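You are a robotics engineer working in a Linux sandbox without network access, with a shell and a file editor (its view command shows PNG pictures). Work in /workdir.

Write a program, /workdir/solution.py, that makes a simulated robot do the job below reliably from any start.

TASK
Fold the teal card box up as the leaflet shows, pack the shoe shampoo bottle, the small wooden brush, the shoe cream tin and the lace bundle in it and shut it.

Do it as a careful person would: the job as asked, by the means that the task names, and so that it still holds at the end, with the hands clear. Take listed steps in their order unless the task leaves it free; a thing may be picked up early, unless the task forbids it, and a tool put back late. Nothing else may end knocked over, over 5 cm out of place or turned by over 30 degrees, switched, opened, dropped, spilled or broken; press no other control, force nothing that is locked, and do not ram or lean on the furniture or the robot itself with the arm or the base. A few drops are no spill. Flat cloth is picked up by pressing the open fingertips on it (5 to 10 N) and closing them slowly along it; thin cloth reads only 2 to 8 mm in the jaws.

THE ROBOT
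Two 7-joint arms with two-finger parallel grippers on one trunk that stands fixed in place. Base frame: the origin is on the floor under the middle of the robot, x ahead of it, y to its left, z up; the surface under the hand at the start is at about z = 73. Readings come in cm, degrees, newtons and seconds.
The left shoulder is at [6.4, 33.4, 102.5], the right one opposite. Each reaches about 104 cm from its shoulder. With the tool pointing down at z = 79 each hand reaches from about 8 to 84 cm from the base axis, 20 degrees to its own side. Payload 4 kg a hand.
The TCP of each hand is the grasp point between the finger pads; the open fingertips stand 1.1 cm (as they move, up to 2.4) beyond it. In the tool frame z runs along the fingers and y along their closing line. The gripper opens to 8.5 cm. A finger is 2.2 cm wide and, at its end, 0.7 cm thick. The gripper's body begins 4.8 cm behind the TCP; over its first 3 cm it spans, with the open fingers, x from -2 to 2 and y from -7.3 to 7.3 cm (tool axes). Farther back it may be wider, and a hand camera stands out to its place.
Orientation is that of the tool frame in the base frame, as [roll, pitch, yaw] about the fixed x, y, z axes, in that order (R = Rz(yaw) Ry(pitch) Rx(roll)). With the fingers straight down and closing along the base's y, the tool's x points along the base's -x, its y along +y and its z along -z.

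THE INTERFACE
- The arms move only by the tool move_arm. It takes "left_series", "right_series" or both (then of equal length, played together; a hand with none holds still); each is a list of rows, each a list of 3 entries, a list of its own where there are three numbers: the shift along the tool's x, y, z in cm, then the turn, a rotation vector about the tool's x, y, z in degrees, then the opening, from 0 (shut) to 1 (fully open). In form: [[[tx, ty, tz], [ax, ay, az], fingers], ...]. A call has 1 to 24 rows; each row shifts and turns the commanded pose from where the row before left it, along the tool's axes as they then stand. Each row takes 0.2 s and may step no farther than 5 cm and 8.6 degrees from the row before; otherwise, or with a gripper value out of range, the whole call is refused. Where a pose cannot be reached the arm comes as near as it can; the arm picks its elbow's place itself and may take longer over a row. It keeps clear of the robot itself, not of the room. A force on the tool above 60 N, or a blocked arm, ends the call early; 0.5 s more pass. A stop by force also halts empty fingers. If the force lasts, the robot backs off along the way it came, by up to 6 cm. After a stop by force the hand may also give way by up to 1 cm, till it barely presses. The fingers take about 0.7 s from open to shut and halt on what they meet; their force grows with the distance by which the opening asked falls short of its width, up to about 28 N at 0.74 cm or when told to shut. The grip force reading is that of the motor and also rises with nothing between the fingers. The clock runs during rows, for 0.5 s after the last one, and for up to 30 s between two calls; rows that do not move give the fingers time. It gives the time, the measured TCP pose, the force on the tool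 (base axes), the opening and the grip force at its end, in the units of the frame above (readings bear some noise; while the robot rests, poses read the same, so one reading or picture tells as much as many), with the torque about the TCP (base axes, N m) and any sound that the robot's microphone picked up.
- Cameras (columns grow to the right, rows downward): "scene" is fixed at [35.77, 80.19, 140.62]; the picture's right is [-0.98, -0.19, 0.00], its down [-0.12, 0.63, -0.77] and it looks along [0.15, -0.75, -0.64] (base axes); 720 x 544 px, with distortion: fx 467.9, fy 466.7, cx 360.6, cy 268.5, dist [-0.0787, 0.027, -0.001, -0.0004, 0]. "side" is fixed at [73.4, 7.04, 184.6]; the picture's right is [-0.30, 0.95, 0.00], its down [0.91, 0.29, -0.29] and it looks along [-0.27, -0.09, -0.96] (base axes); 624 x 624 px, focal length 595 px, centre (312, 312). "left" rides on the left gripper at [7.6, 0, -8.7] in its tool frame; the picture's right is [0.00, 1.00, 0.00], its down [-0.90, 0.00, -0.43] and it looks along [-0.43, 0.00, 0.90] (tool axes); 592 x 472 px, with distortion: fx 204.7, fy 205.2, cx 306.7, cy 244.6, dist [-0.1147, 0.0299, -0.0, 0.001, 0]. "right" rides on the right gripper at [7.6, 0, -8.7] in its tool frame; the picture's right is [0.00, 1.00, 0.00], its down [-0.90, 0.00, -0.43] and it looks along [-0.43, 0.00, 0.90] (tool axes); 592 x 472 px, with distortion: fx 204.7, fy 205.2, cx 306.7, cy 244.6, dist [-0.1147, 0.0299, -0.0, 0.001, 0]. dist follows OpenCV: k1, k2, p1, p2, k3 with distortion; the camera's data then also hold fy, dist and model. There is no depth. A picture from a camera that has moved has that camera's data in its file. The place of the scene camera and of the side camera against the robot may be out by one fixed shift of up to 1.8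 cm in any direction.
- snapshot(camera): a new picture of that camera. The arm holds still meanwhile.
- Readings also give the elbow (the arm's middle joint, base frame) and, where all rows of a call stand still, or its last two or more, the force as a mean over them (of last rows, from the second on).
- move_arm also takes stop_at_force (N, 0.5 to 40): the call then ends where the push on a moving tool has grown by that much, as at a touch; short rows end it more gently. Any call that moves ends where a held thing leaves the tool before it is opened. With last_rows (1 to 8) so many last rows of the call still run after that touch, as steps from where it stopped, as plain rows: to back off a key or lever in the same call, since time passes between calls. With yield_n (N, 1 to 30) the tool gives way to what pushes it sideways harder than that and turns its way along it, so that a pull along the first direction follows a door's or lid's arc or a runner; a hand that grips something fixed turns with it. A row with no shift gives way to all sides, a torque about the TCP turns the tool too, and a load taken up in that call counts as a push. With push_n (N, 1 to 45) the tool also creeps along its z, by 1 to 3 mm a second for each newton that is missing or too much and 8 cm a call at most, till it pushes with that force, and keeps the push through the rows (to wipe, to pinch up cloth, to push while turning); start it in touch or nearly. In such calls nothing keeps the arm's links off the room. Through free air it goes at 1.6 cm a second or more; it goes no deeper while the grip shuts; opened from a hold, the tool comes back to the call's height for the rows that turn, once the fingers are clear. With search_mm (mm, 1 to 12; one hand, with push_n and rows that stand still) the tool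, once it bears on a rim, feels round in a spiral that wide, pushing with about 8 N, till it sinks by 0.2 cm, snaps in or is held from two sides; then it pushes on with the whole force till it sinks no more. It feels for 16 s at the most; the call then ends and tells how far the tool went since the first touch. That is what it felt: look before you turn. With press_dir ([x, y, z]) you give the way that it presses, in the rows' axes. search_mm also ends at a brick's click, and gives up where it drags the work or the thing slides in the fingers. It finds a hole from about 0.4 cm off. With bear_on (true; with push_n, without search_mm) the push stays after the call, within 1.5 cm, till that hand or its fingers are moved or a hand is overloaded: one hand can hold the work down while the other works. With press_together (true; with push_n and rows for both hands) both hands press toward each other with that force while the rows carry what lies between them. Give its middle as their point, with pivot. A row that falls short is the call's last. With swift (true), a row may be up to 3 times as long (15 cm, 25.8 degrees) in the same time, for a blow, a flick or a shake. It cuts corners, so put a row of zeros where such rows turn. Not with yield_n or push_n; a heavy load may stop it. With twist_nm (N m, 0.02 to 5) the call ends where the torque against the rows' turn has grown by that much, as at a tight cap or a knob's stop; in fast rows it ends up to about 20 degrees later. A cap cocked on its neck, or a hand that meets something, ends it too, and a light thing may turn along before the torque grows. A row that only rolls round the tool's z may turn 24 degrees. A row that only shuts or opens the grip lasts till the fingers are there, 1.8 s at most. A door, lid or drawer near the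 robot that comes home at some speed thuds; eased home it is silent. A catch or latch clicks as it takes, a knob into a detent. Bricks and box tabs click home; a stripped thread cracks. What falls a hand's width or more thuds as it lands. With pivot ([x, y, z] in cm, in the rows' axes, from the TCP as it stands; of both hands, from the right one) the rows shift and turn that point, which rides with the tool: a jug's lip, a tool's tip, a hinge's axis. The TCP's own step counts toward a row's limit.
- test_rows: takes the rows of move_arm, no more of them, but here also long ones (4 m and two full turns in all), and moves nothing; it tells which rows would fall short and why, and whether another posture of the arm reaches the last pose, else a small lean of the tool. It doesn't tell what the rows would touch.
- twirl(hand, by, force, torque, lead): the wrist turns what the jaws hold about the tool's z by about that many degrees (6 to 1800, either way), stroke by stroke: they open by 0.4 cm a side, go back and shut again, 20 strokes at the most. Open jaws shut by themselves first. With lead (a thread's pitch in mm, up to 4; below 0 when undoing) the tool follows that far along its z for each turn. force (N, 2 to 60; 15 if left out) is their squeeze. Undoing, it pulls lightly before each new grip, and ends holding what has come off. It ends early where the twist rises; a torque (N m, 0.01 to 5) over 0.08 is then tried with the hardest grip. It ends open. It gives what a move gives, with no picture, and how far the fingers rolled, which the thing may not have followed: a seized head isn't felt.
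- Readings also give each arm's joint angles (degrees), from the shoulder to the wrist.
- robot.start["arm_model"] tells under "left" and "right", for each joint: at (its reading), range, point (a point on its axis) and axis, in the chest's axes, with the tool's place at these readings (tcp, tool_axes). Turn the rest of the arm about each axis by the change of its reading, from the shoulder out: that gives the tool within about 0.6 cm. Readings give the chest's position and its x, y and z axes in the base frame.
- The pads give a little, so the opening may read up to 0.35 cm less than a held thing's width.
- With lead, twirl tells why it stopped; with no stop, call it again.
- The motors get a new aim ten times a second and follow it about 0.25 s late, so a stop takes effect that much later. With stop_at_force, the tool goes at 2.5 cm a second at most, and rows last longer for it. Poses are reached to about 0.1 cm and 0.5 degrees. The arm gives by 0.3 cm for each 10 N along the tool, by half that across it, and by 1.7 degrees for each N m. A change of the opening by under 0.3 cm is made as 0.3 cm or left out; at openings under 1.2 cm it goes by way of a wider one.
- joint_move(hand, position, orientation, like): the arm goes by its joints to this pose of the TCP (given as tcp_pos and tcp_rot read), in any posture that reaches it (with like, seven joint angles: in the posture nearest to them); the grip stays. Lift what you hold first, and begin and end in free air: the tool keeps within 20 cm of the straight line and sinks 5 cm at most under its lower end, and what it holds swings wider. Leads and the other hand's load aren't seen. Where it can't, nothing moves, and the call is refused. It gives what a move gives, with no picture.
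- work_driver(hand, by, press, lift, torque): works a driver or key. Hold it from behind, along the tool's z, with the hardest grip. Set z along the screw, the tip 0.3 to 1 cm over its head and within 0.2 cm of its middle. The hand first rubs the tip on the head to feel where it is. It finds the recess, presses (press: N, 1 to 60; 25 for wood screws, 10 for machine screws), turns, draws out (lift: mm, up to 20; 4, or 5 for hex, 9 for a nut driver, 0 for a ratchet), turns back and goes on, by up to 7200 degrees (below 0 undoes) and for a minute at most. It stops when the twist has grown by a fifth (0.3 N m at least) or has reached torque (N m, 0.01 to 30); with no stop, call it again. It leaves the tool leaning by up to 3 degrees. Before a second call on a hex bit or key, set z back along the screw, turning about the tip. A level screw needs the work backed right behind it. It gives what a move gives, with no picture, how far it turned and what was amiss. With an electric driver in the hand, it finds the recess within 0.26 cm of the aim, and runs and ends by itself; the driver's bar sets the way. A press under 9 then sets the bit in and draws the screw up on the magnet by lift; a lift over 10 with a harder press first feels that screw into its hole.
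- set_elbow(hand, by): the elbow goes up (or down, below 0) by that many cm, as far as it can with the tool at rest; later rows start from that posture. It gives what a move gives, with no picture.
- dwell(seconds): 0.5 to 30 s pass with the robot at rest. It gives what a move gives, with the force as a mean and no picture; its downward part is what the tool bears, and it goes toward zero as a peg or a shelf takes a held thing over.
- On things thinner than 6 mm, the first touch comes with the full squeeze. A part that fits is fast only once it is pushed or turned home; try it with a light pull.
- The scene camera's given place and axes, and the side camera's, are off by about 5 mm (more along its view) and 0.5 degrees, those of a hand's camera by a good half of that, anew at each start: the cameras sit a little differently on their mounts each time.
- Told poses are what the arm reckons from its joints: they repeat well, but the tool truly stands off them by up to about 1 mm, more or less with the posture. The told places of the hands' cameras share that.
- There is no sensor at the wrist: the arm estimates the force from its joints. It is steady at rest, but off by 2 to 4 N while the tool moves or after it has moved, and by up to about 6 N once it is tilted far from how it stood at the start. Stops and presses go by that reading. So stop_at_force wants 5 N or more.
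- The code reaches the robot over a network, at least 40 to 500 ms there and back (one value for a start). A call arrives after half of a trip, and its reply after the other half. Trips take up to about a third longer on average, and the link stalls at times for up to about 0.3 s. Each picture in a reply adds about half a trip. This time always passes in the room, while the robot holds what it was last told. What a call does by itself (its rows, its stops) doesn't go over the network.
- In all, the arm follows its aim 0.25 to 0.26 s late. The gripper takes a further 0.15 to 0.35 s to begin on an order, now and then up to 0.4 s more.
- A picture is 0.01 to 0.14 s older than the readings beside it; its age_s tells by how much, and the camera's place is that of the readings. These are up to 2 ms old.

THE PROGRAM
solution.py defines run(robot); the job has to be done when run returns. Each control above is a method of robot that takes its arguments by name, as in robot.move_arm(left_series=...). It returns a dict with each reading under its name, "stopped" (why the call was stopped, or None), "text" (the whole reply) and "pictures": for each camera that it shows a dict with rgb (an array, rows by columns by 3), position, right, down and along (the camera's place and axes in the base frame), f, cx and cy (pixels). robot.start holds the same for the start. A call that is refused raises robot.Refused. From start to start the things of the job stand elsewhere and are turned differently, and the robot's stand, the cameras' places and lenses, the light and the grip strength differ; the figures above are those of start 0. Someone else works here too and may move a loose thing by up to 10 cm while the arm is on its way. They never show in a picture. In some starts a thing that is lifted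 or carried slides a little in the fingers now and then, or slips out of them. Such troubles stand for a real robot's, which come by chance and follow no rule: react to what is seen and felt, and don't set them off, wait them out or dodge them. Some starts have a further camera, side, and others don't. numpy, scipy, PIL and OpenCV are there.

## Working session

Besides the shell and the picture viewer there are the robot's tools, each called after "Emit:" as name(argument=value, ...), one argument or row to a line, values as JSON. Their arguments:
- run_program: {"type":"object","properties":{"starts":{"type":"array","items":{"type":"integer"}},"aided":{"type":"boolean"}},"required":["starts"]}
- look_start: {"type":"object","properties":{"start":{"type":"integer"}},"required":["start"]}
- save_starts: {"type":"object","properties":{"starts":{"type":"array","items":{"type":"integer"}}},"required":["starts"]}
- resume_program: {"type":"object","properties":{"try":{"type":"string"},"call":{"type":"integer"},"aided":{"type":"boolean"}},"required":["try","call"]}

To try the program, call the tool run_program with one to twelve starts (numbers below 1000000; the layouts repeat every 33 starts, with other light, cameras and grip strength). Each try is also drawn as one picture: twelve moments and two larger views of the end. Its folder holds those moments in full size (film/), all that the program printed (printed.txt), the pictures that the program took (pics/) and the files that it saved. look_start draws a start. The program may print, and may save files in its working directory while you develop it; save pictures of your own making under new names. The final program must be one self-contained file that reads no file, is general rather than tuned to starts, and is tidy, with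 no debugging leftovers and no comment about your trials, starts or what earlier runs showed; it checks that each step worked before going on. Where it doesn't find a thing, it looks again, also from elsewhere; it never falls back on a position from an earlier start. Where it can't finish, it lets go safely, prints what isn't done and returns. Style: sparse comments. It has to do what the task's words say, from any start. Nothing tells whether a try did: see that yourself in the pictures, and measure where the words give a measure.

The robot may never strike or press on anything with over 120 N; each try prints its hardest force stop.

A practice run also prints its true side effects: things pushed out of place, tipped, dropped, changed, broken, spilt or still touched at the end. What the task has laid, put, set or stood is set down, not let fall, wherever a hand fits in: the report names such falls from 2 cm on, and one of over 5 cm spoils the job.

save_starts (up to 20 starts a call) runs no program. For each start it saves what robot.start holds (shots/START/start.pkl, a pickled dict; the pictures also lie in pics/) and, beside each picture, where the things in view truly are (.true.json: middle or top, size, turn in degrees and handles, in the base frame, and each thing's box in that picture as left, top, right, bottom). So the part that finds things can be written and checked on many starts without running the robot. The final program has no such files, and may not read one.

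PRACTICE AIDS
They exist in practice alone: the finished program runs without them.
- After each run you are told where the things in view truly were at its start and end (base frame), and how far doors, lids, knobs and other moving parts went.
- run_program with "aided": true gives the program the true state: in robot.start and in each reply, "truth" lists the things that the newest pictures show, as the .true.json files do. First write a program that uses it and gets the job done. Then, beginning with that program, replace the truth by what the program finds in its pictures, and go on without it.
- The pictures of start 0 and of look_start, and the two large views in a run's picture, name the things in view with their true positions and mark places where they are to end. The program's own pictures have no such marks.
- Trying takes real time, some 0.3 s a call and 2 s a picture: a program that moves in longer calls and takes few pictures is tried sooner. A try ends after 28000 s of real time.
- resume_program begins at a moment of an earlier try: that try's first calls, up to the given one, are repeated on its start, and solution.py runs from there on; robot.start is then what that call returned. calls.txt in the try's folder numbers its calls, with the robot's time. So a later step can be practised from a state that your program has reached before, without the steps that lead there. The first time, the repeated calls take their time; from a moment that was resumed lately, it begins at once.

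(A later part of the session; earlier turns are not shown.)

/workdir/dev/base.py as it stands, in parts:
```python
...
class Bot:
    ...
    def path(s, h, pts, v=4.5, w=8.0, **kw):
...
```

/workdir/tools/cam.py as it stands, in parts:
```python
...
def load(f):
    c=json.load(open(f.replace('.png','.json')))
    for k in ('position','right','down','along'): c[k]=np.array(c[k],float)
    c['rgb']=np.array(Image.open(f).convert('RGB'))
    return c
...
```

```bash
cd /workdir; cat dev/dbg.py dev/e9.py dev/e10.py
```

```text
SHORT = {'left side': 'LS', 'right side': 'RS', 'left front ear': 'lfe', 'right front ear': 'rfe', 'left back ear': 'lbe', 'right back ear': 'rbe',
         'front wall': 'FW', 'wall top': 'WT', 'inner wall': 'IW', 'back wall': 'BW', 'lid': 'LID', 'left lid wing': 'lw', 'right lid wing': 'rw', 'lid flap': 'FL'}
QUIET = 'lfe rfe lbe rbe LS RS FW WT IW'
_KNOWN = {'stopped', 't', 'chest position', 'chest axes'}

def _heard(self):
    for line in self.read['text'].split('\n'):
        k = line.split(':')[0]
        if k in _KNOWN or k == 'stops so far' or k.startswith('left_') or k.startswith('right_') or 'joints allow' in k: continue
        print('  !', '%.0f' % self.read['t'], line[:230])
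Arms.heard = _heard

def truth(a):
    T = a.read.get('truth') or []
    if isinstance(T, dict): T = T.get('things', [])
    return {t['name'].replace('teal card box ', ''): t for t in T}

def true_frame(a):
    d = truth(a); b = d['teal card box']; c = np.array(b['centre'][:2])
    yaws = []
    for n, off in (('front wall', 90), ('back wall', -90), ('left side', 180), ('right side', 0)):
        if n in d:
            v = np.array(d[n]['pivot'][:2]) - c
            yaws.append(wrap(math.degrees(math.atan2(v[1], v[0])) + off - b['yaw']))
    return Frame(c[0], c[1], b['yaw'] + 0.7 * np.mean(yaws), 73.0)

def st(a, tag='', f=None, hands=()):
    d = truth(a); b = d.get('teal card box')
    s = ' '.join('%s=%.0f' % (SHORT[n], d[n]['now']) for n in SHORT if n in d and abs(d[n]['now']) > 0.7 and SHORT[n] not in QUIET)
    for h in hands:
        p = f.local(a.actual(h).tip); F = a.force(h) @ f.axes
        s += ' %s(%.2f %.2f %.2f|%.0f %.0f %.0f|w%.1f)' % (h[0], *p, *F, a.width(h))
    print(tag, 't%.0f' % a.read['t'], s, b and '[%.1f %.1f %.1f y%.0f t%.0f]' % (*b['centre'], b['yaw'], b['tilt']))

def presser(point, way, lean, camera_up=True, width=0.0):
    return Pose(point + UP * 1.1 * sin(lean), way + (180 if camera_up else 0), (lean * cos(way), lean * sin(way)), width)

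def lean_needed(hand, point):
    d = np.linalg.norm(SHOULDER[hand][:2] - point[:2])
    return math.degrees(math.asin(np.clip((d - 68) / 33.4, 0, 0.75)))

def drag(a, f, g):
    A = abs(wrap(g.yaw)) < 90
    spots = {'left': (0, 26 if A else -18), 'right': (0, -18 if A else 26)}
    far = max(np.linalg.norm(g.point(*s, 0) - f.point(*s, 0)) for s in spots.values())
    part = min(1, 12 / far)
    g = Frame(*(f.origin + (g.origin - f.origin) * part)[:2], f.yaw + wrap(g.yaw - f.yaw) * part, f.origin[2])
    P = {}
    for h, s in spots.items():
        d = g.point(*s, 0) - f.point(*s, 0)
        p0 = f.point(*s, 0) - f.axes[:, 0] * 0.3 * (d @ f.axes[:, 0]); p1 = p0 + d * 1.45
        lean = max(lean_needed(h, p0), lean_needed(h, p1))
        P[h] = [presser(p, a.bearing(h, p0) + 180, lean) for p in (p0, p1)]
    a.move({h: [P[h][0].shifted(UP * 8), P[h][0].shifted(UP * 1.2)] for h in HANDS})
    a.move({h: [P[h][0].shifted(UP * -0.1)] for h in HANDS}, speed=3, settle=1)
    n = int(4 + far * part * 1.2)
    a.move({h: [P[h][0].toward(P[h][1], k / n).shifted(UP * -0.1) for k in range(1, n + 1)] for h in HANDS}, settle=1); st(a, 'dragged', g, HANDS)
    a.move({h: [a.aim[h].shifted(UP * 8)] for h in HANDS})

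def hold(a, h, point, way, lean, force=25, camera_up=False):
    P = lambda z: presser(point + UP * z, way, lean, camera_up)
    a.go(h, P(12), P(1.3), settle=1)
    free = a.force(h)[2]; z = 0.3 - 0.035 * force
    for i in range(3):
        a.go(h, P(z), speed=4, settle=1)
        miss = force - (a.force(h)[2] - free)
        if miss < 4: break
        z -= 0.045 * miss

def let_go(a, h):
    a.go(h, a.aim[h].shifted(UP * 12))

def pry(a, g, h, length, y, head, top=38):
    def P(r, z): return g.pose((r + 0.55, y, z), head, (2, 0))
    c = cos(g.yaw - a.bearing(h, g.origin))
    a.go(h, P(length + 0.6, 8), P(length + 0.6, 0.8), settle=1); a.go(h, P(length + 0.6, -0.2), speed=3)
    pre, z = 1.9, min(-0.1, -0.15 - 0.45 * c)
    a.go(h, P(length, -0.12 - 0.1 * max(c, 0)), P(length - pre, z), speed=2)
    z += 0.5
    a.go(h, P(length - pre, z), speed=0.6, settle=1)
    for i in range(2):
        st(a, 'edge', g, [h])
        miss = 18 - a.force(h) @ g.axes[:, 0]
        if miss < 2: break
        pre += 0.12 * miss; z -= 0.022 * c * miss
        a.go(h, P(length - pre, z), speed=2, settle=1)
    a.go(h, *[P(length * cos(t) - pre, z + (length - 0.5) * (sin(t) - sin(3))) for t in range(5, top + 1, 3)]); st(a, 'up', g, [h])
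    a.go(h, P(length + 1.2, 3.5), speed=8)

def stand(a, g, h, length, y, head):
    def P(r, z, w=6.5, lean=5): return g.pose((r - w / 2, y, z + w / 2 * sin(lean)), head, (lean, 0), w)
    a.go(h, P(length + 1.0, 6), settle=3); a.go(h, P(length + 1.0, 0.2), speed=10); st(a, 'rest', g, [h])
    k = length / 5.8
    a.go(h, *[P(r * k, z * k) for r, z in ((4.7, 0.2), (4.5, 1.0), (4.2, 1.7), (3.8, 2.3), (3.2, 2.8), (2.4, 3.1))], speed=2.5); st(a, 'up2', g, [h])
    a.go(h, P(1.0, 3.5 * k, 3, 0), P(0.15, 3.6 * k, 0, 0), speed=3, settle=3); st(a, 'pinch', g, [h])

def bend_over(a, g, h, length, y, head, top, seconds=6):
    def P(r, z, w=2.5): return g.pose((r - w / 2, y, z), head, (0, 0), w)
    R = length - 0.9
    a.go(h, P(0.6, length * 0.62), settle=2)
    def Q(t): return P(R * cos(t) + 0.15 * sin(t), 0.15 + R * sin(t) - 0.15 * cos(t))
    a.go(h, *[Q(t) for t in list(range(90, top, 6)) + [top]], settle=1)
    extra = 0
    for i in range(8):
        st(a, 'over', g, [h])
        lag = a.actual(h).tip[2] - Q(top).tip[2]
        if lag < 0.25: break
        extra = min(extra + lag * 0.7, 1.0)
        a.go(h, Q(top).shifted(UP * -extra), settle=4)
    a.go(h, Q(top).shifted(UP * -0.4 * extra)); a.wait(seconds); st(a, 'held', g, [h])
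    a.go(h, *[Q(t) for t in range(top, 90, -10)], P(1.25, R), P(1.25, 10)); st(a, 'rest', g, [h])

def fold_ear(a, f, h, s, e, top=150, side=86):
    u = np.array([s * cos(side), 0, sin(side)]); n = np.array([-s * sin(side), 0, cos(side)])
    away = a.bearing(h, f.point(s * 10, e * 9, 0))
    head = min((0, 180), key=lambda d: abs(wrap(f.yaw + 90 + d + s * e * (top - 12) / 2 - away))) + 90
    def P(phi, w, up=3.2, t=4.3, off=0):
        p = np.array([s * 10.15, e * 8.82, 0.15]) + u * up + t * (cos(phi) * np.array([0, e, 0]) + sin(phi) * n) - n * off
        return f.pose(p, head + s * e * phi, (s * (90 - side), 0), w)
    a.go(h, P(-12, 6, 10), P(-12, 6)); a.go(h, P(-12, 0), speed=2, settle=4)
    a.go(h, *[P(p, 0) for p in range(-6, top + 1, 6)], settle=1)
    a.wait(5)
    a.go(h, *[P(p, 0) for p in range(top - 6, 83, -6)])
    a.go(h, P(84, 3), settle=3); a.go(h, P(84, 3, 10)); st(a, 'ear', f, [h])

def first(a, resumed=False):
    goal = Frame(56.5, 19, 0, 73)
    for i in range(0 if resumed else 4):
        f = true_frame(a)
        if abs(wrap(f.yaw - goal.yaw)) < 2.5 and np.linalg.norm(f.origin - goal.origin) < 1: break
        drag(a, f, goal)
    a.picture('side')
    for s in (1, -1):
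        f = true_frame(a)
        g = f.crease(s * 10.15, 0, 90 - s * 90)
        if s < 0 or not resumed:
            a.go('left', g.pose((6.5, 0, 14), s * 90))
            hold(a, 'right', f.point(0, -1, 0), -90, 35, 32); st(a, 'hold', f, ['right'])
            pry(a, g, 'left', 5.8, s * 1.0, s * 90)
            g = true_frame(a).crease(s * 10.15, 0, 90 - s * 90)
            stand(a, g, 'left', 5.8, s * 1.0, s * 90)
        bend_over(a, g, 'left', 5.8, s * 1.0, s * 90, 150)
        a.go('right', a.aim['right'].shifted([0, -8, 12]))
    for s in (1, -1):
        f = true_frame(a)
        hold(a, 'right', f.point(-s * 6, -19, 0), -90, 35, 15)
        for e in (1, -1):
            fold_ear(a, true_frame(a), 'left', s, e)
        let_go(a, 'right')
    a.picture('side'); st(a, 'end')

def hold2(a, h, point, way, lean, head, force=30):
    P = lambda z: Pose(point + UP * (z + 0.55 * sin(lean)), head, (lean * cos(way), lean * sin(way)))
    a.go(h, P(14), P(1.3), settle=1)
    free = a.force(h)[2]; z = 0.3 - 0.035 * force
    for i in range(3):
        a.go(h, P(z), speed=4, settle=1)
        miss = force - (a.force(h)[2] - free)
        if miss < 4: break
        z -= 0.045 * miss

def curl(beta, iota, t, out=0.0):
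    mid = (beta + iota) / 2
    return (5.81 * cos(beta) + 0.68 * cos(mid) + t * cos(iota) + out * sin(iota),
            0.15 + 5.81 * sin(beta) + 0.68 * sin(mid) + t * sin(iota) - out * cos(iota))

def front(a, h, head):
    f = true_frame(a); k = OTHER[h]
    g = f.crease(0, -15.3, -90)
    a.go(h, g.pose((6.5, 0, 14), head))
    hold2(a, k, f.point(0, 3, 0), f.yaw + 90, 35, 0); st(a, 'hold', f, [k])
    pry(a, g, h, 6.05, 0, head)
    g = true_frame(a).crease(0, -15.3, -90)
    stand(a, g, h, 6.05, 0, head)
    g = true_frame(a).crease(0, -9.16, -90)
    def P(r, z, w, lean=0): return g.pose((r - w / 2 * cos(lean), 0, z + w / 2 * sin(lean)), head, (lean, 0), w)
    a.go(h, *[P(*curl(b, 90, 3.3), 0) for b in range(5, 51, 5)], speed=5); st(a, 'lifted', g, [h])
    a.go(h, P(*curl(50, 90, 3.3, 0.15), 2.0), settle=2)
    a.go(h, *[P(*curl(b, i, 4.2, 0.15), 2.0) for b, i in ((60, 112), (75, 131), (90, 149), (90, 165), (88, 182))], speed=4); st(a, 'push', g, [h])
    a.go(h, P(-3.5, 9.0, 2), P(1, 10, 2), P(3, 13, 2), speed=8); st(a, 'rest', g, [h])
    a.picture('scene')
    a.go(h, P(11.5, 9, 5.5, 45), P(11.5, 4.9, 5.5, 45))
    for r, z, w, lean in ((7, 4.9, 5.5, 45), (3.9, 4.9, 5.5, 45), (2, 4.5, 5.5, 45), (0.3, 4.1, 5.5, 45), (0.15, 4.1, 5.0, 30), (0.15, 4.1, 4.5, 15),
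                          (0.15, 3.9, 4.0, 0), (0.15, 2.4, 3.5, 0), (0.15, 1.7, 2.2, 0), (0.15, 1.7, 1.2, 0)):
        a.go(h, P(r, z, w, lean), speed=3, settle=1)
        if r < 1: st(a, 'roll', g, [h])
    def Q(z, lean, y=-2.5, w=1.3): return g.pose((-0.38, y, z), head, (0, -lean), w)
    a.go(h, Q(2.6, 0, 0), Q(2.8, 15, -1), Q(3.0, 32), speed=3, settle=1); st(a, 'leaned', g, [h])
    for z in (2.6, 2.2, 1.8, 1.4, 1.0, 0.6, 0.2):
        a.go(h, Q(z, 32), speed=2, settle=1); st(a, 'press', g, [h])
        if a.force(h)[2] > 38: break
    a.go(h, Q(3, 32)); a.go(h, Q(3, 32, w=3), settle=4); st(a, 'open', g, [h])
    a.go(h, Q(12, 20, w=3)); let_go(a, k); st(a, 'done', g, [h])
    a.picture('scene'); a.picture('side'); st(a, 'done')
```

```bash
cd /workdir; cat dev/e11.py dev/e12.py dev/r.py dev/build.sh; sed -n '/^def run/,$p' runs/032_start1/solution.py; cat tools/cam.py
```

```text
def shift_box(a, h, goal):
    f = true_frame(a)
    def P(fr, z, w): return fr.pose((0, -8.82, z), 0, (0, 0), w)
    a.go(h, P(f, 8, 4), P(f, 3, 4)); a.go(h, P(f, 3, 0), settle=4)
    a.go(h, P(goal, 3, 0), speed=6, settle=1); a.go(h, P(goal, 3, 4), settle=3); a.go(h, P(goal, 12, 4)); st(a, 'shifted', goal, [h])

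def wings(a, h, top=162):
    k = OTHER[h]
    for s in (1, -1):
        f = true_frame(a)
        g = f.crease(s * 9.7, 25.5, 90 - s * 90)
        a.go(h, g.pose((6.5, 0, 14), s * 90))
        hold(a, k, f.point(0, 23.5, 0), -90, 38, 32); st(a, 'hold', f, [k])
        pry(a, g, h, 5.1, 0, s * 90)
        g = true_frame(a).crease(s * 9.7, 25.5, 90 - s * 90)
        stand(a, g, h, 5.1, 0, s * 90)
        bend_over(a, g, h, 5.1, s * 2.5, s * 90, top)
        a.go(k, a.aim[k].shifted([0, -8, 12]))

def flap(a, h, top=172):
    k = OTHER[h]; f = true_frame(a)
    g = f.crease(0, 32.25, 90)
    a.go(h, g.pose((6.5, 0, 14), -90))
    hold(a, k, f.point(0, 23.5, 0), -90, 38, 32); st(a, 'hold', f, [k])
    pry(a, g, h, 5.35, 0, -90)
    g = true_frame(a).crease(0, 32.25, 90)
    stand(a, g, h, 5.35, 0, -90)
    a.go(k, a.aim[k].shifted(UP * 3))
    hold(a, k, true_frame(a).point(0, 17.5, 0), -90, 38, 25)
    bend_over(a, g, h, 5.35, 0, -90, top)
    a.go(k, a.aim[k].shifted([0, -8, 14]))

def close(a, h):
    k = OTHER[h]; f = true_frame(a)
    hold(a, k, f.point(0, -8.8, 6.1), -90, 45, 25); st(a, 'hold', f, [k])
    g = true_frame(a).crease(0, 9.15, 90)
    def P(b, w, t=3.3):
        psi = 102 + b - min(b / 4, 14)
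        return g.pose((23.1 * cos(b) + t * cos(psi), 0, 0.15 + 23.1 * sin(b) + t * sin(psi)), -90, (90 - psi, 0), w)
    a.go(h, P(0, 4, 10), P(0, 4)); a.go(h, P(0, 0), settle=4); st(a, 'pinch', g, [h])
    a.go(h, *[P(b, 0) for b in range(4, 69, 4)], speed=8); a.picture('scene'); st(a, 'raised', g, [h]); a.wait(5)
    a.go(h, *[P(b, 0) for b in range(64, 31, -4)], speed=8); st(a, 'eased', g, [h])
    a.go(h, P(32, 5), settle=3); a.go(h, P(32, 5, 10)); a.picture('scene'); st(a, 'free', g, [h])
    def Q(r, z): return g.pose((r + 1.1, 0, z), 0, (0, 0), 0)
    a.go(h, Q(20, 28), Q(23.5, 24), Q(23.5, 6.5))
    def A(b): return Q(23.1 * cos(b) + 0.15, 23.1 * sin(b) - 2.5)
    a.go(h, *[A(b) for b in range(25, 51, 5)], speed=8); a.picture('scene'); st(a, 'b50', g, [h])
    a.go(h, *[A(b) for b in range(55, 91, 5)], speed=8); a.picture('scene'); st(a, 'upright', g, [h])
    a.picture('scene')
    def L(l, s=15.0): return Q(-s * sin(l) + 0.15 * cos(l), 5.96 + s * cos(l) + 0.15 * sin(l))
    a.go(h, *[L(l) for l in range(5, 51, 5)], speed=8); st(a, 'half', g, [h])
    a.go(k, a.aim[k].shifted([0, -8, 6]))
    for l in (60, 66, 72, 78, 84, 90):
        a.go(h, L(l), speed=5, settle=1); st(a, 'l%d' % l, g, [h])
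    a.picture('scene')
    a.go(h, L(90).shifted(UP * -0.6), speed=2, settle=1); st(a, 'pressed', g, [h])
    a.wait(6)
    for z in (0.5, 2, 5, 12):
        a.go(h, L(90).shifted(UP * z), speed=4, settle=1); st(a, 'off', g, [h])

def raise_lid(a, h):
    k = OTHER[h]; f = true_frame(a)
    g = f.crease(0, 32.25, 90)
    a.go(h, g.pose((6.5, 0, 14), -90))
    hold(a, k, f.point(0, 23.5, 0), -90, 38, 32); st(a, 'hold', f, [k])
    pry(a, g, h, 5.35, 0, -90)
    g = true_frame(a).crease(0, 32.25, 90)
    stand(a, g, h, 5.35, 0, -90)
    a.go(k, a.aim[k].shifted(UP * 12))
    hold(a, k, true_frame(a).point(0, 1, 0), -90, 30, 25)
    g = true_frame(a).crease(0, 9.15, 90)
    def P(b, w, t=3.3):
        psi = 90 + max(0, b - 45)
        return g.pose((23.1 * cos(b) + t * cos(psi), 0, 0.15 + 23.1 * sin(b) + t * sin(psi)), -90, (90 - psi, 0), w)
    a.go(h, *[P(b, 0) for b in range(4, 93, 4)], speed=8); a.picture('scene'); st(a, 'raised', g, [h]); a.wait(5)
    a.go(h, *[P(b, 0) for b in range(88, 47, -4)], speed=8); st(a, 'eased', g, [h])
    a.go(h, P(48, 5), settle=3); a.go(h, P(48, 5, 10)); st(a, 'free', g, [h])
    a.go(k, a.aim[k].shifted(UP * 12), a.aim[k].shifted([0, -15, 14])); a.picture('scene'); st(a, 'free', g, [h])

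def shut(a, h):
    k = OTHER[h]; f = true_frame(a)
    g = f.crease(0, 9.15, 90); e = f.crease(0, -9.16, -90)
    def S(r, z, lean, w=8.0): return g.pose((r - w / 2 * cos(lean), 0, z + w / 2 * sin(lean)), -90, (lean, 0), w)
    def K(r, z, lean): return e.pose((r + 1.1 * cos(lean), 0, z - 1.1 * sin(lean)), 0, (lean, 0), 0)
    a.go(k, K(2, 12, 45), K(2, 5, 45), K(0.2, 5, 45))
    def Q(r, z): return g.pose((r + 1.1, 0, z), 0, (0, 0), 0)
    def A(b): return Q(23.1 * cos(b) + 0.15, 23.1 * sin(b) - 2.5)
    def L(l, s): return Q(-s * sin(l) + 0.15 * cos(l), 5.96 + s * cos(l) + 0.15 * sin(l))
    a.go(h, Q(20, 28), Q(23.5, 24), Q(23.5, 7))
    a.go(h, *[A(b) for b in range(25, 91, 5)], speed=8); a.picture('scene'); st(a, 'upright', g, [h])
    a.go(h, *[L(l, 14.6 - l / 15) for l in range(5, 61, 5)], speed=8); a.picture('scene'); st(a, 'half', g, [h]); a.wait(3)
    a.go(h, *[L(l, 11) for l in range(50, -1, -10)], Q(12, 19), speed=8); a.picture('scene'); st(a, 'rest', g, [h])
    a.go(h, S(14, 12, 40), S(13, 5.5, 60)); st(a, 'behind', g, [h, k])
    for r, z, lean in ((4.0, 5.5, 60), (1.5, 4.5, 60), (0.15, 3.5, 55), (0.15, 3.5, 43)):
        a.go(h, S(r, z, lean), speed=5, settle=1); st(a, 'push', g, [h, k])
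    a.go(k, K(5, 5, 45), K(6, 9, 8)); st(a, 'off', g, [h, k])
    for r, z in ((2.3, 9.2), (1.2, 8.3), (0, 7.2), (-1.3, 6.9)):
        a.go(k, K(r, z, 8), speed=3, settle=1); st(a, 'flap', e, [k])
    a.picture('scene')
    for lean in (37, 31):
        a.go(h, S(0.15, 3.5, lean), speed=3, settle=1); st(a, 'down', g, [h, k])
    a.go(k, K(3, 7.5, 8), speed=4); st(a, 'off', g, [h, k])
    a.go(h, S(0.15, 3.5, 24), speed=3, settle=1); st(a, 'down', g, [h, k])
    a.go(h, S(2, 9, 24), S(6, 16, 24)); a.picture('scene'); st(a, 'let go', g, [h, k])
    a.go(k, K(3, 12, 0), K(-4, 12, 0), K(-4, 5.7, 0), speed=6, settle=1); st(a, 'pressed', e, [k]); a.wait(4)
    a.go(k, K(-4, 7, 0), speed=2); a.go(k, K(-4, 16, 0)); a.picture('scene'); st(a, 'shut', e, [k]); a.wait(20)

GOODS = (('shoe shampoo bottle', 3.8, -5.6, -2.3, 12), ('small wooden brush', 3.2, 5.8, -2.3, -12), ('lace bundle', 2.8, 0.2, -2.7, 0), ('shoe cream tin', 5.4, 0, 4.6, 0))

def pack(a):
    h = 'right'
    for name, w, x, y, lean in GOODS:
        a.picture('side'); t = truth(a).get(name)
        if t is None:
            a.picture('scene'); t = truth(a)[name]
        f = true_frame(a)
        def P(z, width): return Pose((*t['centre'][:2], 73.4 + z), t['yaw'], (0, 0), width)
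        a.go(h, P(10, w + 1.8), P(0.7, w + 1.8), settle=1); a.go(h, P(0.7, w - 0.8), settle=4)
        print(name, a.width(h), a.read['right_finger_force'])
        def D(z, width): return f.pose((x + 0.7 * sin(lean), y, 0.3 + z + 0.7 * cos(lean) + w / 2 * sin(abs(lean))), 90, (lean, 0), width)
        a.go(h, P(9, w - 0.8), D(8.5, w - 0.8), D(1, w - 0.8)); a.go(h, D(-0.05, w - 0.8), speed=3, settle=1); st(a, 'set', f, [h])
        a.go(h, D(0, w + 0.9), settle=3); a.go(h, D(0, w + 0.9).shifted(D(0, 0).axes()[:, 2] * -9))
        a.picture('right'); t = truth(a).get(name)
        if t: print('  at', f.local(t['centre']).round(1), t['yaw'], t['tilt'])

def run(robot):
    a = Arms(robot)
    a.picture('side')
    a.go('left', Pose((45, 45, 102), 0))
    pack(a)
    a.go('right', Pose((50, -15, 92), -90)); a.picture('side')
    shut(a, 'left')
    a.picture('scene'); a.picture('side'); st(a, 'done')
#!/bin/bash
cd /workdir/dev; cat "$@" > ../solution.py; python3 -m py_compile ../solution.py && echo built
def run(robot):
    a = Arms(robot)
    a.picture('side')
    h, k, head = 'right', 'left', 90
    g = true_frame(a).crease(0, -9.16, -90)
    a.aim[h] = g.pose((0.15 - 0.6, 0, 1.7), head, (0, 0), 1.2)
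    a.go(h, g.pose((-0.45, 0, 1.9), head, (0, 0), 1.5), g.pose((-0.45, 2, 1.9), head, (0, 15), 1.5), speed=3, settle=4); st(a, 'cage', g, [h])
    let_go(a, k); a.aim[k] = a.actual(k, 0)
    g = true_frame(a).crease(0, -9.16, -90)
    def K(z): return g.pose((-0.6, -5, z), 90, (-20, -20), 0)
    a.go(k, K(14), K(7.9), settle=1); st(a, 'above', g, [h, k])
    for z in (6.4, 5.6, 5.0, 4.5):
        a.go(k, K(z), speed=2, settle=1); st(a, 'top', g, [h, k])
    for w in (1.2, 0, 1.3):
        a.go(h, a.aim[h].but(width=w), settle=5); st(a, 'w', g, [h, k])
    a.go(k, K(14))
    a.go(h, a.aim[h].but(width=6), settle=4); st(a, 'open', g, [h])
    a.go(h, a.aim[h].shifted(UP * 10)); st(a, 'done', g, [h])
    a.picture('scene'); a.picture('side'); st(a, 'done')
import json,numpy as np,cv2
from PIL import Image
def load(f):
    c=json.load(open(f.replace('.png','.json')))
    for k in ('position','right','down','along'): c[k]=np.array(c[k],float)
    c['rgb']=np.array(Image.open(f).convert('RGB'))
    return c
def project(c,P):
    d=np.asarray(P,float)-c['position']
    z=d@c['along']; x=d@c['right']/z; y=d@c['down']/z
    k=c.get('dist')
    r2=x*x+y*y
    if k is not None:
        k1,k2,p1,p2,k3=k
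        s=1+k1*r2+k2*r2*r2+k3*r2**3
        x,y=x*s+2*p1*x*y+p2*(r2+2*x*x),y*s+p1*(r2+2*y*y)+2*p2*x*y
    u=c['cx']+c['f']*x; v=c['cy']+c.get('fy',c['f'])*y
    bad=(z<=0.1)|(r2>6)
    return np.where(bad,-1e4,u),np.where(bad,-1e4,v)
def rectify(c,o,ex,ey,xr,yr,s):
    X,Y=np.meshgrid(np.arange(xr[0],xr[1],1/s),np.arange(yr[1],yr[0],-1/s))
    P=np.asarray(o)+X[...,None]*np.asarray(ex)+Y[...,None]*np.asarray(ey)
    u,v=project(c,P)
    return cv2.remap(c['rgb'],u.astype(np.float32),v.astype(np.float32),cv2.INTER_CUBIC)
```

```bash
cd /workdir; cat tools/tile.py; python3 tools/tile.py view/s.png 4 0.62 $(for i in 0 1 2 3 4 5 6 7 8 9 10 11; do echo shots/$i/pics/000_scene.png; done); python3 -c "
import pickle
d=pickle.load(open('shots/2/start.pkl','rb'))
print(d.keys()); 
for k,v in d['pictures'].items(): print(k,{a:(b if a!='rgb' else b.shape) for a,b in v.items()})
"; python3 -c "
import json
d=json.load(open('/workdir/shots/2/pics/000_scene.true.json'))
T=d if isinstance(d,list) else d.get('things')
for t in T: print(json.dumps(t)[:260])
" | head -30
```

```text
import sys
from PIL import Image, ImageDraw
# usage: tile.py out cols scale files...
out,cols,sc=sys.argv[1],int(sys.argv[2]),float(sys.argv[3])
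fs=sys.argv[4:]
ims=[Image.open(f).convert('RGB') for f in fs]
ims=[i.resize((int(i.width*sc),int(i.height*sc)),Image.LANCZOS) for i in ims]
w=max(i.width for i in ims);h=max(i.height for i in ims)
rows=(len(ims)+cols-1)//cols
W=Image.new('RGB',(w*cols,h*rows))
for k,(i,f) in enumerate(zip(ims,fs)):
    W.paste(i,(w*(k%cols),h*(k//cols))); ImageDraw.Draw(W).text((w*(k%cols)+3,h*(k//cols)+3),f.split('/')[-1],fill=(255,255,0))
W.save(out)
dict_keys(['stopped', 'text', 't', 'left_tcp_pos', 'left_tcp_rot', 'left_wrist_force', 'left_torque', 'left_width', 'left_finger_force', 'left_joint angles', 'left_elbow', 'right_tcp_pos', 'right_tcp_rot', 'right_wrist_force', 'right_torque', 'right_width', 'right_finger_force', 'right_joint angles', 'right_elbow', 'chest position', 'chest axes', 'pictures', 'arm_model'])
scene {'position': array([ 76.1 , -44.63, 159.9 ]), 'right': array([0.9112, 0.412 , 0.    ]), 'down': array([ 0.3431, -0.7586, -0.5539]), 'along': array([-0.2282,  0.5047, -0.8326]), 'f': 522.8, 'cx': 360.6, 'cy': 268.5, 'fy': 521.4, 'dist': array([-0.0787,  0.027 , -0.001 , -0.0004,  0.    ]), 'model': 'radial', 'age_s': 0.02, 'rgb': (544, 720, 3)}
right {'position': array([ 35.84, -14.92, 115.59]), 'right': array([ 3.e-04,  1.e+00, -2.e-04]), 'down': array([ 9.033e-01, -2.000e-04,  4.291e-01]), 'along': array([ 4.291e-01, -3.000e-04, -9.033e-01]), 'f': 204.7, 'cx': 306.7, 'cy': 244.6, 'fy': 205.2, 'dist': array([-0.1147,  0.0299, -0.    ,  0.001 ,  0.    ]), 'model': 'radial', 'age_s': 0.032, 'rgb': (472, 592, 3)}
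left {'position': array([ 43.84,  17.38, 112.39]), 'right': array([-1.e-03,  1.e+00, -4.e-04]), 'down': array([0.9028, 0.001 , 0.43  ]), 'along': array([ 4.300e-01,  1.000e-04, -9.028e-01]), 'f': 204.7, 'cx': 306.7, 'cy': 244.6, 'fy': 205.2, 'dist': array([-0.1147,  0.0299, -0.    ,  0.001 ,  0.    ]), 'model': 'radial', 'age_s': 0.038, 'rgb': (472, 592, 3)}
side {'position': array([ 31.21,  -8.13, 210.48]), 'right': array([ 0.4219, -0.9067,  0.    ]), 'down': array([-0.8677, -0.4037, -0.2899]), 'along': array([ 0.2628,  0.1223, -0.9571]), 'f': 857.2, 'cx': 312.0, 'cy': 312.0, 'age_s': 0.031, 'rgb': (624, 624, 3)}
{"name": "teal card box", "centre": [66.9, 28.6, 73.1], "size": [20.3, 18.3, 0.3], "yaw": 143.0, "tilt": 0, "foot_top_z": [73.0, 73.3], "box": [400, 172, 524, 268]}
{"name": "shoe shampoo bottle", "centre": [75.7, -16.0, 74.4], "size": [9.0, 3.8, 2.1], "yaw": -57.0, "tilt": 0, "foot_top_z": [73.4, 75.5], "box": [414, 390, 445, 446]}
{"name": "teal card box inside", "top": [66.8, 28.4, 73.3], "size": [17.6, 14.6], "yaw": 143.0}
{"name": "small wooden brush", "centre": [70.0, -19.5, 74.5], "size": [9.0, 3.2, 2.3], "yaw": -62.0, "tilt": 0, "foot_top_z": [73.4, 75.7], "box": [380, 395, 403, 450]}
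{"name": "shoe cream tin", "centre": [64.0, -23.0, 74.4], "size": [5.4, 5.4, 2.0], "yaw": -59.0, "tilt": 0, "foot_top_z": [73.4, 75.4], "box": [332, 410, 366, 446]}
{"name": "lace bundle", "centre": [58.1, -26.6, 74.3], "size": [8.4, 2.8, 1.8], "yaw": -55.0, "tilt": 0, "foot_top_z": [73.4, 75.2], "box": [296, 407, 318, 460]}
{"name": "teal card box lid", "centre": [52.8, 9.6, 73.1], "moves": "turns", "axis": [-0.8, 0.6, 0.0], "pivot": [58.0, 16.6, 73.1], "now": 0.0, "shut_open": [90.0, 0.0], "box": [305, 213, 428, 317]}
{"name": "teal card box back wall", "centre": [59.7, 18.9, 73.1], "moves": "turns", "axis": [-0.8, 0.6, 0.0], "pivot": [61.5, 21.2, 73.1], "now": -0.0, "shut_open": [90.0, 0.0], "box": [377, 201, 454, 281]}
{"name": "teal card box right lid wing", "centre": [43.0, 16.5, 73.1], "handles": [[40.6, 16.5, 73.1]], "moves": "turns", "axis": [0.6, 0.8, 0.0], "pivot": [45.0, 15.4, 73.1], "now": 0.0, "shut_open": [90.0, 0.0], "box": [307, 207, 375, 243]}
{"name": "teal card box right back ear", "centre": [49.5, 26.9, 73.1], "handles": [[48.4, 24.9, 73.1]], "moves": "turns", "axis": [-0.8, 0.6, 0.0], "pivot": [51.1, 29.3, 73.1], "now": 0.0, "shut_open": [90.0, 0.0], "box": [367, 184, 400, 210]}
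{"name": "teal card box lid flap", "centre": [46.2, 0.7, 73.1], "handles": [[45.1, -0.7, 73.1]], "moves": "turns", "axis": [-0.8, 0.6, 0.0], "pivot": [47.6, 2.7, 73.1], "now": 0.0, "shut_open": [90.0, 0.0], "box": [287, 246, 349, 321]}
{"name": "teal card box left lid wing", "centre": [62.2, 2.2, 73.1], "handles": [[62.9, -0.1, 73.1]], "moves": "turns", "axis": [-0.6, -0.8, 0.0], "pivot": [60.6, 3.8, 73.1], "now": 0.0, "shut_open": [90.0, 0.0], "box": [355, 280, 427, 331]}
{"name": "teal card box right side", "centre": [56.5, 36.4, 73.1], "moves": "turns", "axis": [0.6, 0.8, 0.0], "pivot": [58.8, 34.6, 73.1], "now": 0.0, "shut_open": [90.0, 0.0], "box": [387, 156, 466, 201]}
{"name": "teal card box left back ear", "centre": [70.4, 11.3, 73.1], "handles": [[68.1, 10.2, 73.1]], "moves": "turns", "axis": [-0.8, 0.6, 0.0], "pivot": [72.2, 13.6, 73.1], "now": 0.0, "shut_open": [90.0, 0.0], "box": [430, 268, 471, 298]}
{"name": "teal card box left side", "centre": [77.4, 20.7, 73.1], "moves": "turns", "axis": [-0.6, -0.8, 0.0], "pivot": [75.1, 22.5, 73.1], "now": 0.0, "shut_open": [90.0, 0.0], "box": [454, 233, 541, 289]}
{"name": "cream goods tray", "centre": [67.1, -21.2, 73.6], "size": [12.5, 27.5, 1.2], "yaw": -59.0, "tilt": 0, "foot_top_z": [73.0, 74.2], "box": [286, 382, 459, 475]}
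```

View /workdir/view/s.png

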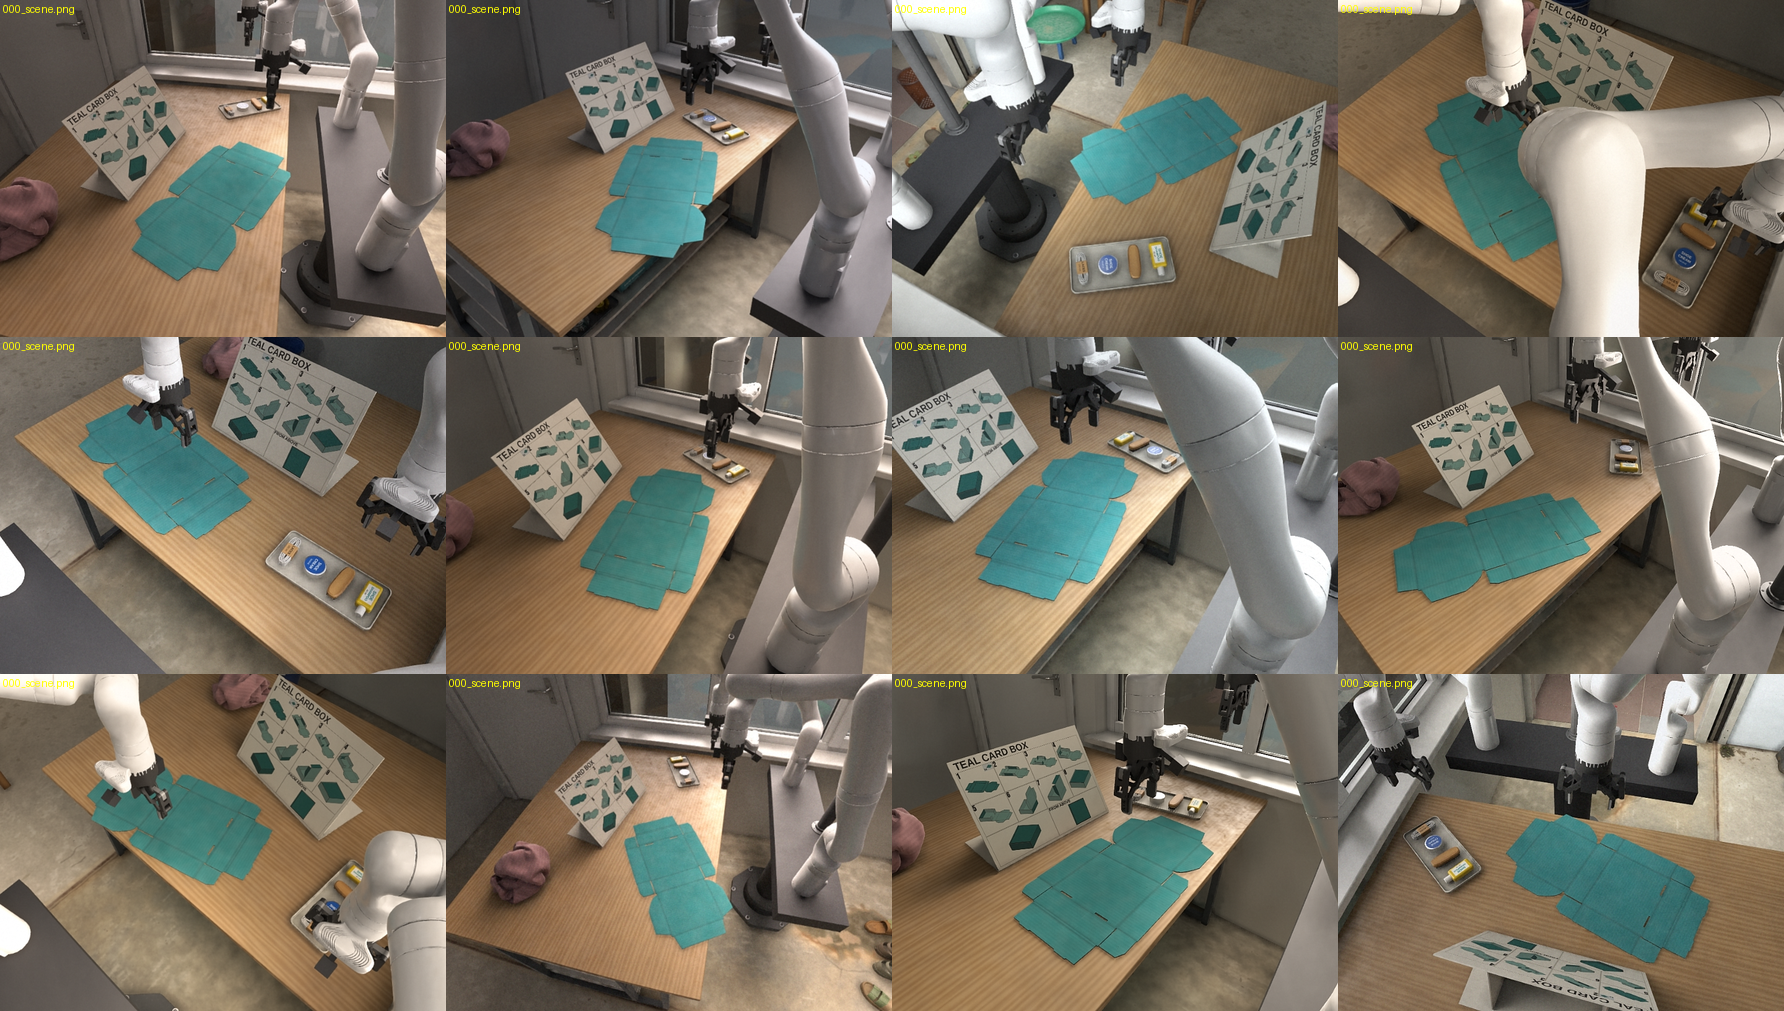

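```bash
cd /workdir; python3 tools/tile.py view/s.png 4 0.8 $(for i in 0 1 2 3 4 5; do echo shots/$i/pics/000_left.png shots/$i/pics/000_right.png; done); ls runs; ls runs/038_start1 runs/038_start1/pics | head -60
```

```text
003_start0
004_start0
005_start0
006_start0
007_start0
008_start0
009_start0
010_start0
011_start0
012_start0
013_start0
014_start1
015_start1
016_start1
017_start1
018_start1
019_start1
020_start0
021_start0
022_start0
023_start1
024_start1
025_start1
026_start1
027_start1
028_start1
029_start1
030_start1
031_start1
032_start1
033_start1
034_start1
035_start1
036_start1
037_start1
038_start1
runs/038_start1:
calls.txt
film
film.png
pics
printed.txt
solution.py

runs/038_start1/pics:
282_scene.json
282_scene.png
283_side.json
283_side.png
285_side.json
285_side.png
293_right.json
293_right.png
294_side.json
294_side.png
302_right.json
302_right.png
303_side.json
303_side.png
310_right.json
310_right.png
311_side.json
311_side.png
319_right.json
319_right.png
321_side.json
321_side.png
326_scene.json
326_scene.png
328_scene.json
328_scene.png
331_scene.json
331_scene.png
342_scene.json
342_scene.png
348_scene.json
348_scene.png
353_scene.json
353_scene.png
355_scene.json
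355_scene.png
356_side.json
356_side.png
```

View /workdir/view/s.png

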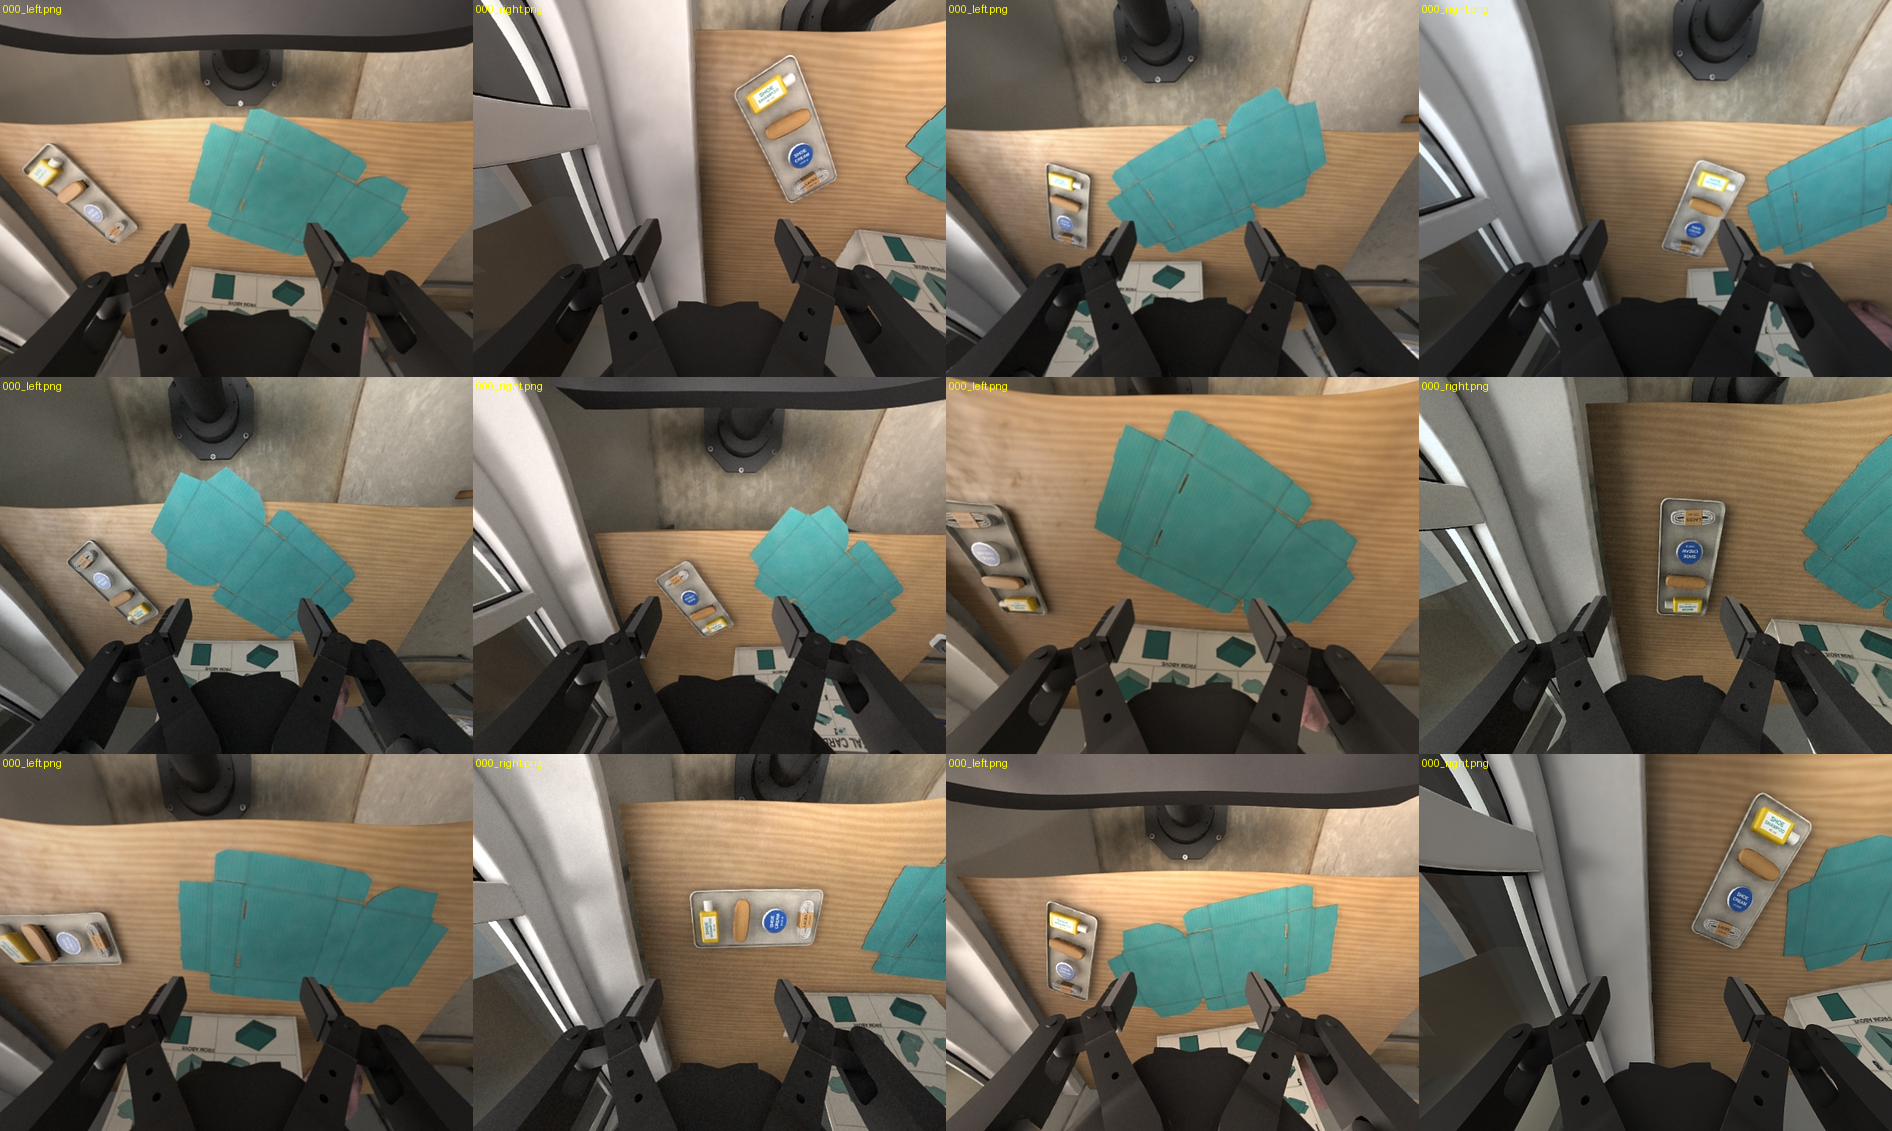

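```bash
cd /workdir; python3 - <<'E'
import sys; sys.path.insert(0,'tools')
from cam import *
from PIL import Image
ims=[]
c=load('shots/3/pics/000_left.png'); ims.append(Image.fromarray(c['rgb'][20:330,160:540]).resize((950,775),Image.LANCZOS))
for f in ('293_right','319_right'):
    c=load('runs/038_start1/pics/%s.png'%f); ims.append(Image.fromarray(c['rgb']).resize((592*4//5,472*4//5)))
W=Image.new('RGB',(1430,775)); W.paste(ims[0],(0,0)); W.paste(ims[1],(952,0)); W.paste(ims[2],(952,385)); W.save('view/s.png')
E
ls runs/006_start0/pics | head -50; cat runs/006_start0/printed.txt | head -20
```

```text
000_left.json
000_left.png
000_right.json
000_right.png
000_scene.json
000_scene.png
000_side.json
000_side.png
005_right.json
005_right.png
007_right.json
007_right.png
010_right.json
010_right.png
012_right.json
012_right.png
015_right.json
015_right.png
[[ 0.          1.          0.        ]
 [ 0.46947156  0.          0.88294759]
 [ 0.88294759  0.         -0.46947156]]
[[-0.         -1.          0.        ]
 [-0.46947156  0.          0.88294759]
 [-0.88294759  0.         -0.46947156]] [ 0.          0.99652561 -0.04285694]
r p[45.08, -0.77, 100.59] F[-1.4, 0.2, 0.2] w8.52
l p[44.99, 10.02, 94.99] F[0.5, 0.9, -0.2] w4.20
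l p[44.98, 10.02, 95.0] F[0.5, 0.9, -0.3] w0.00 [179.9, -0.1, -90.0]
```

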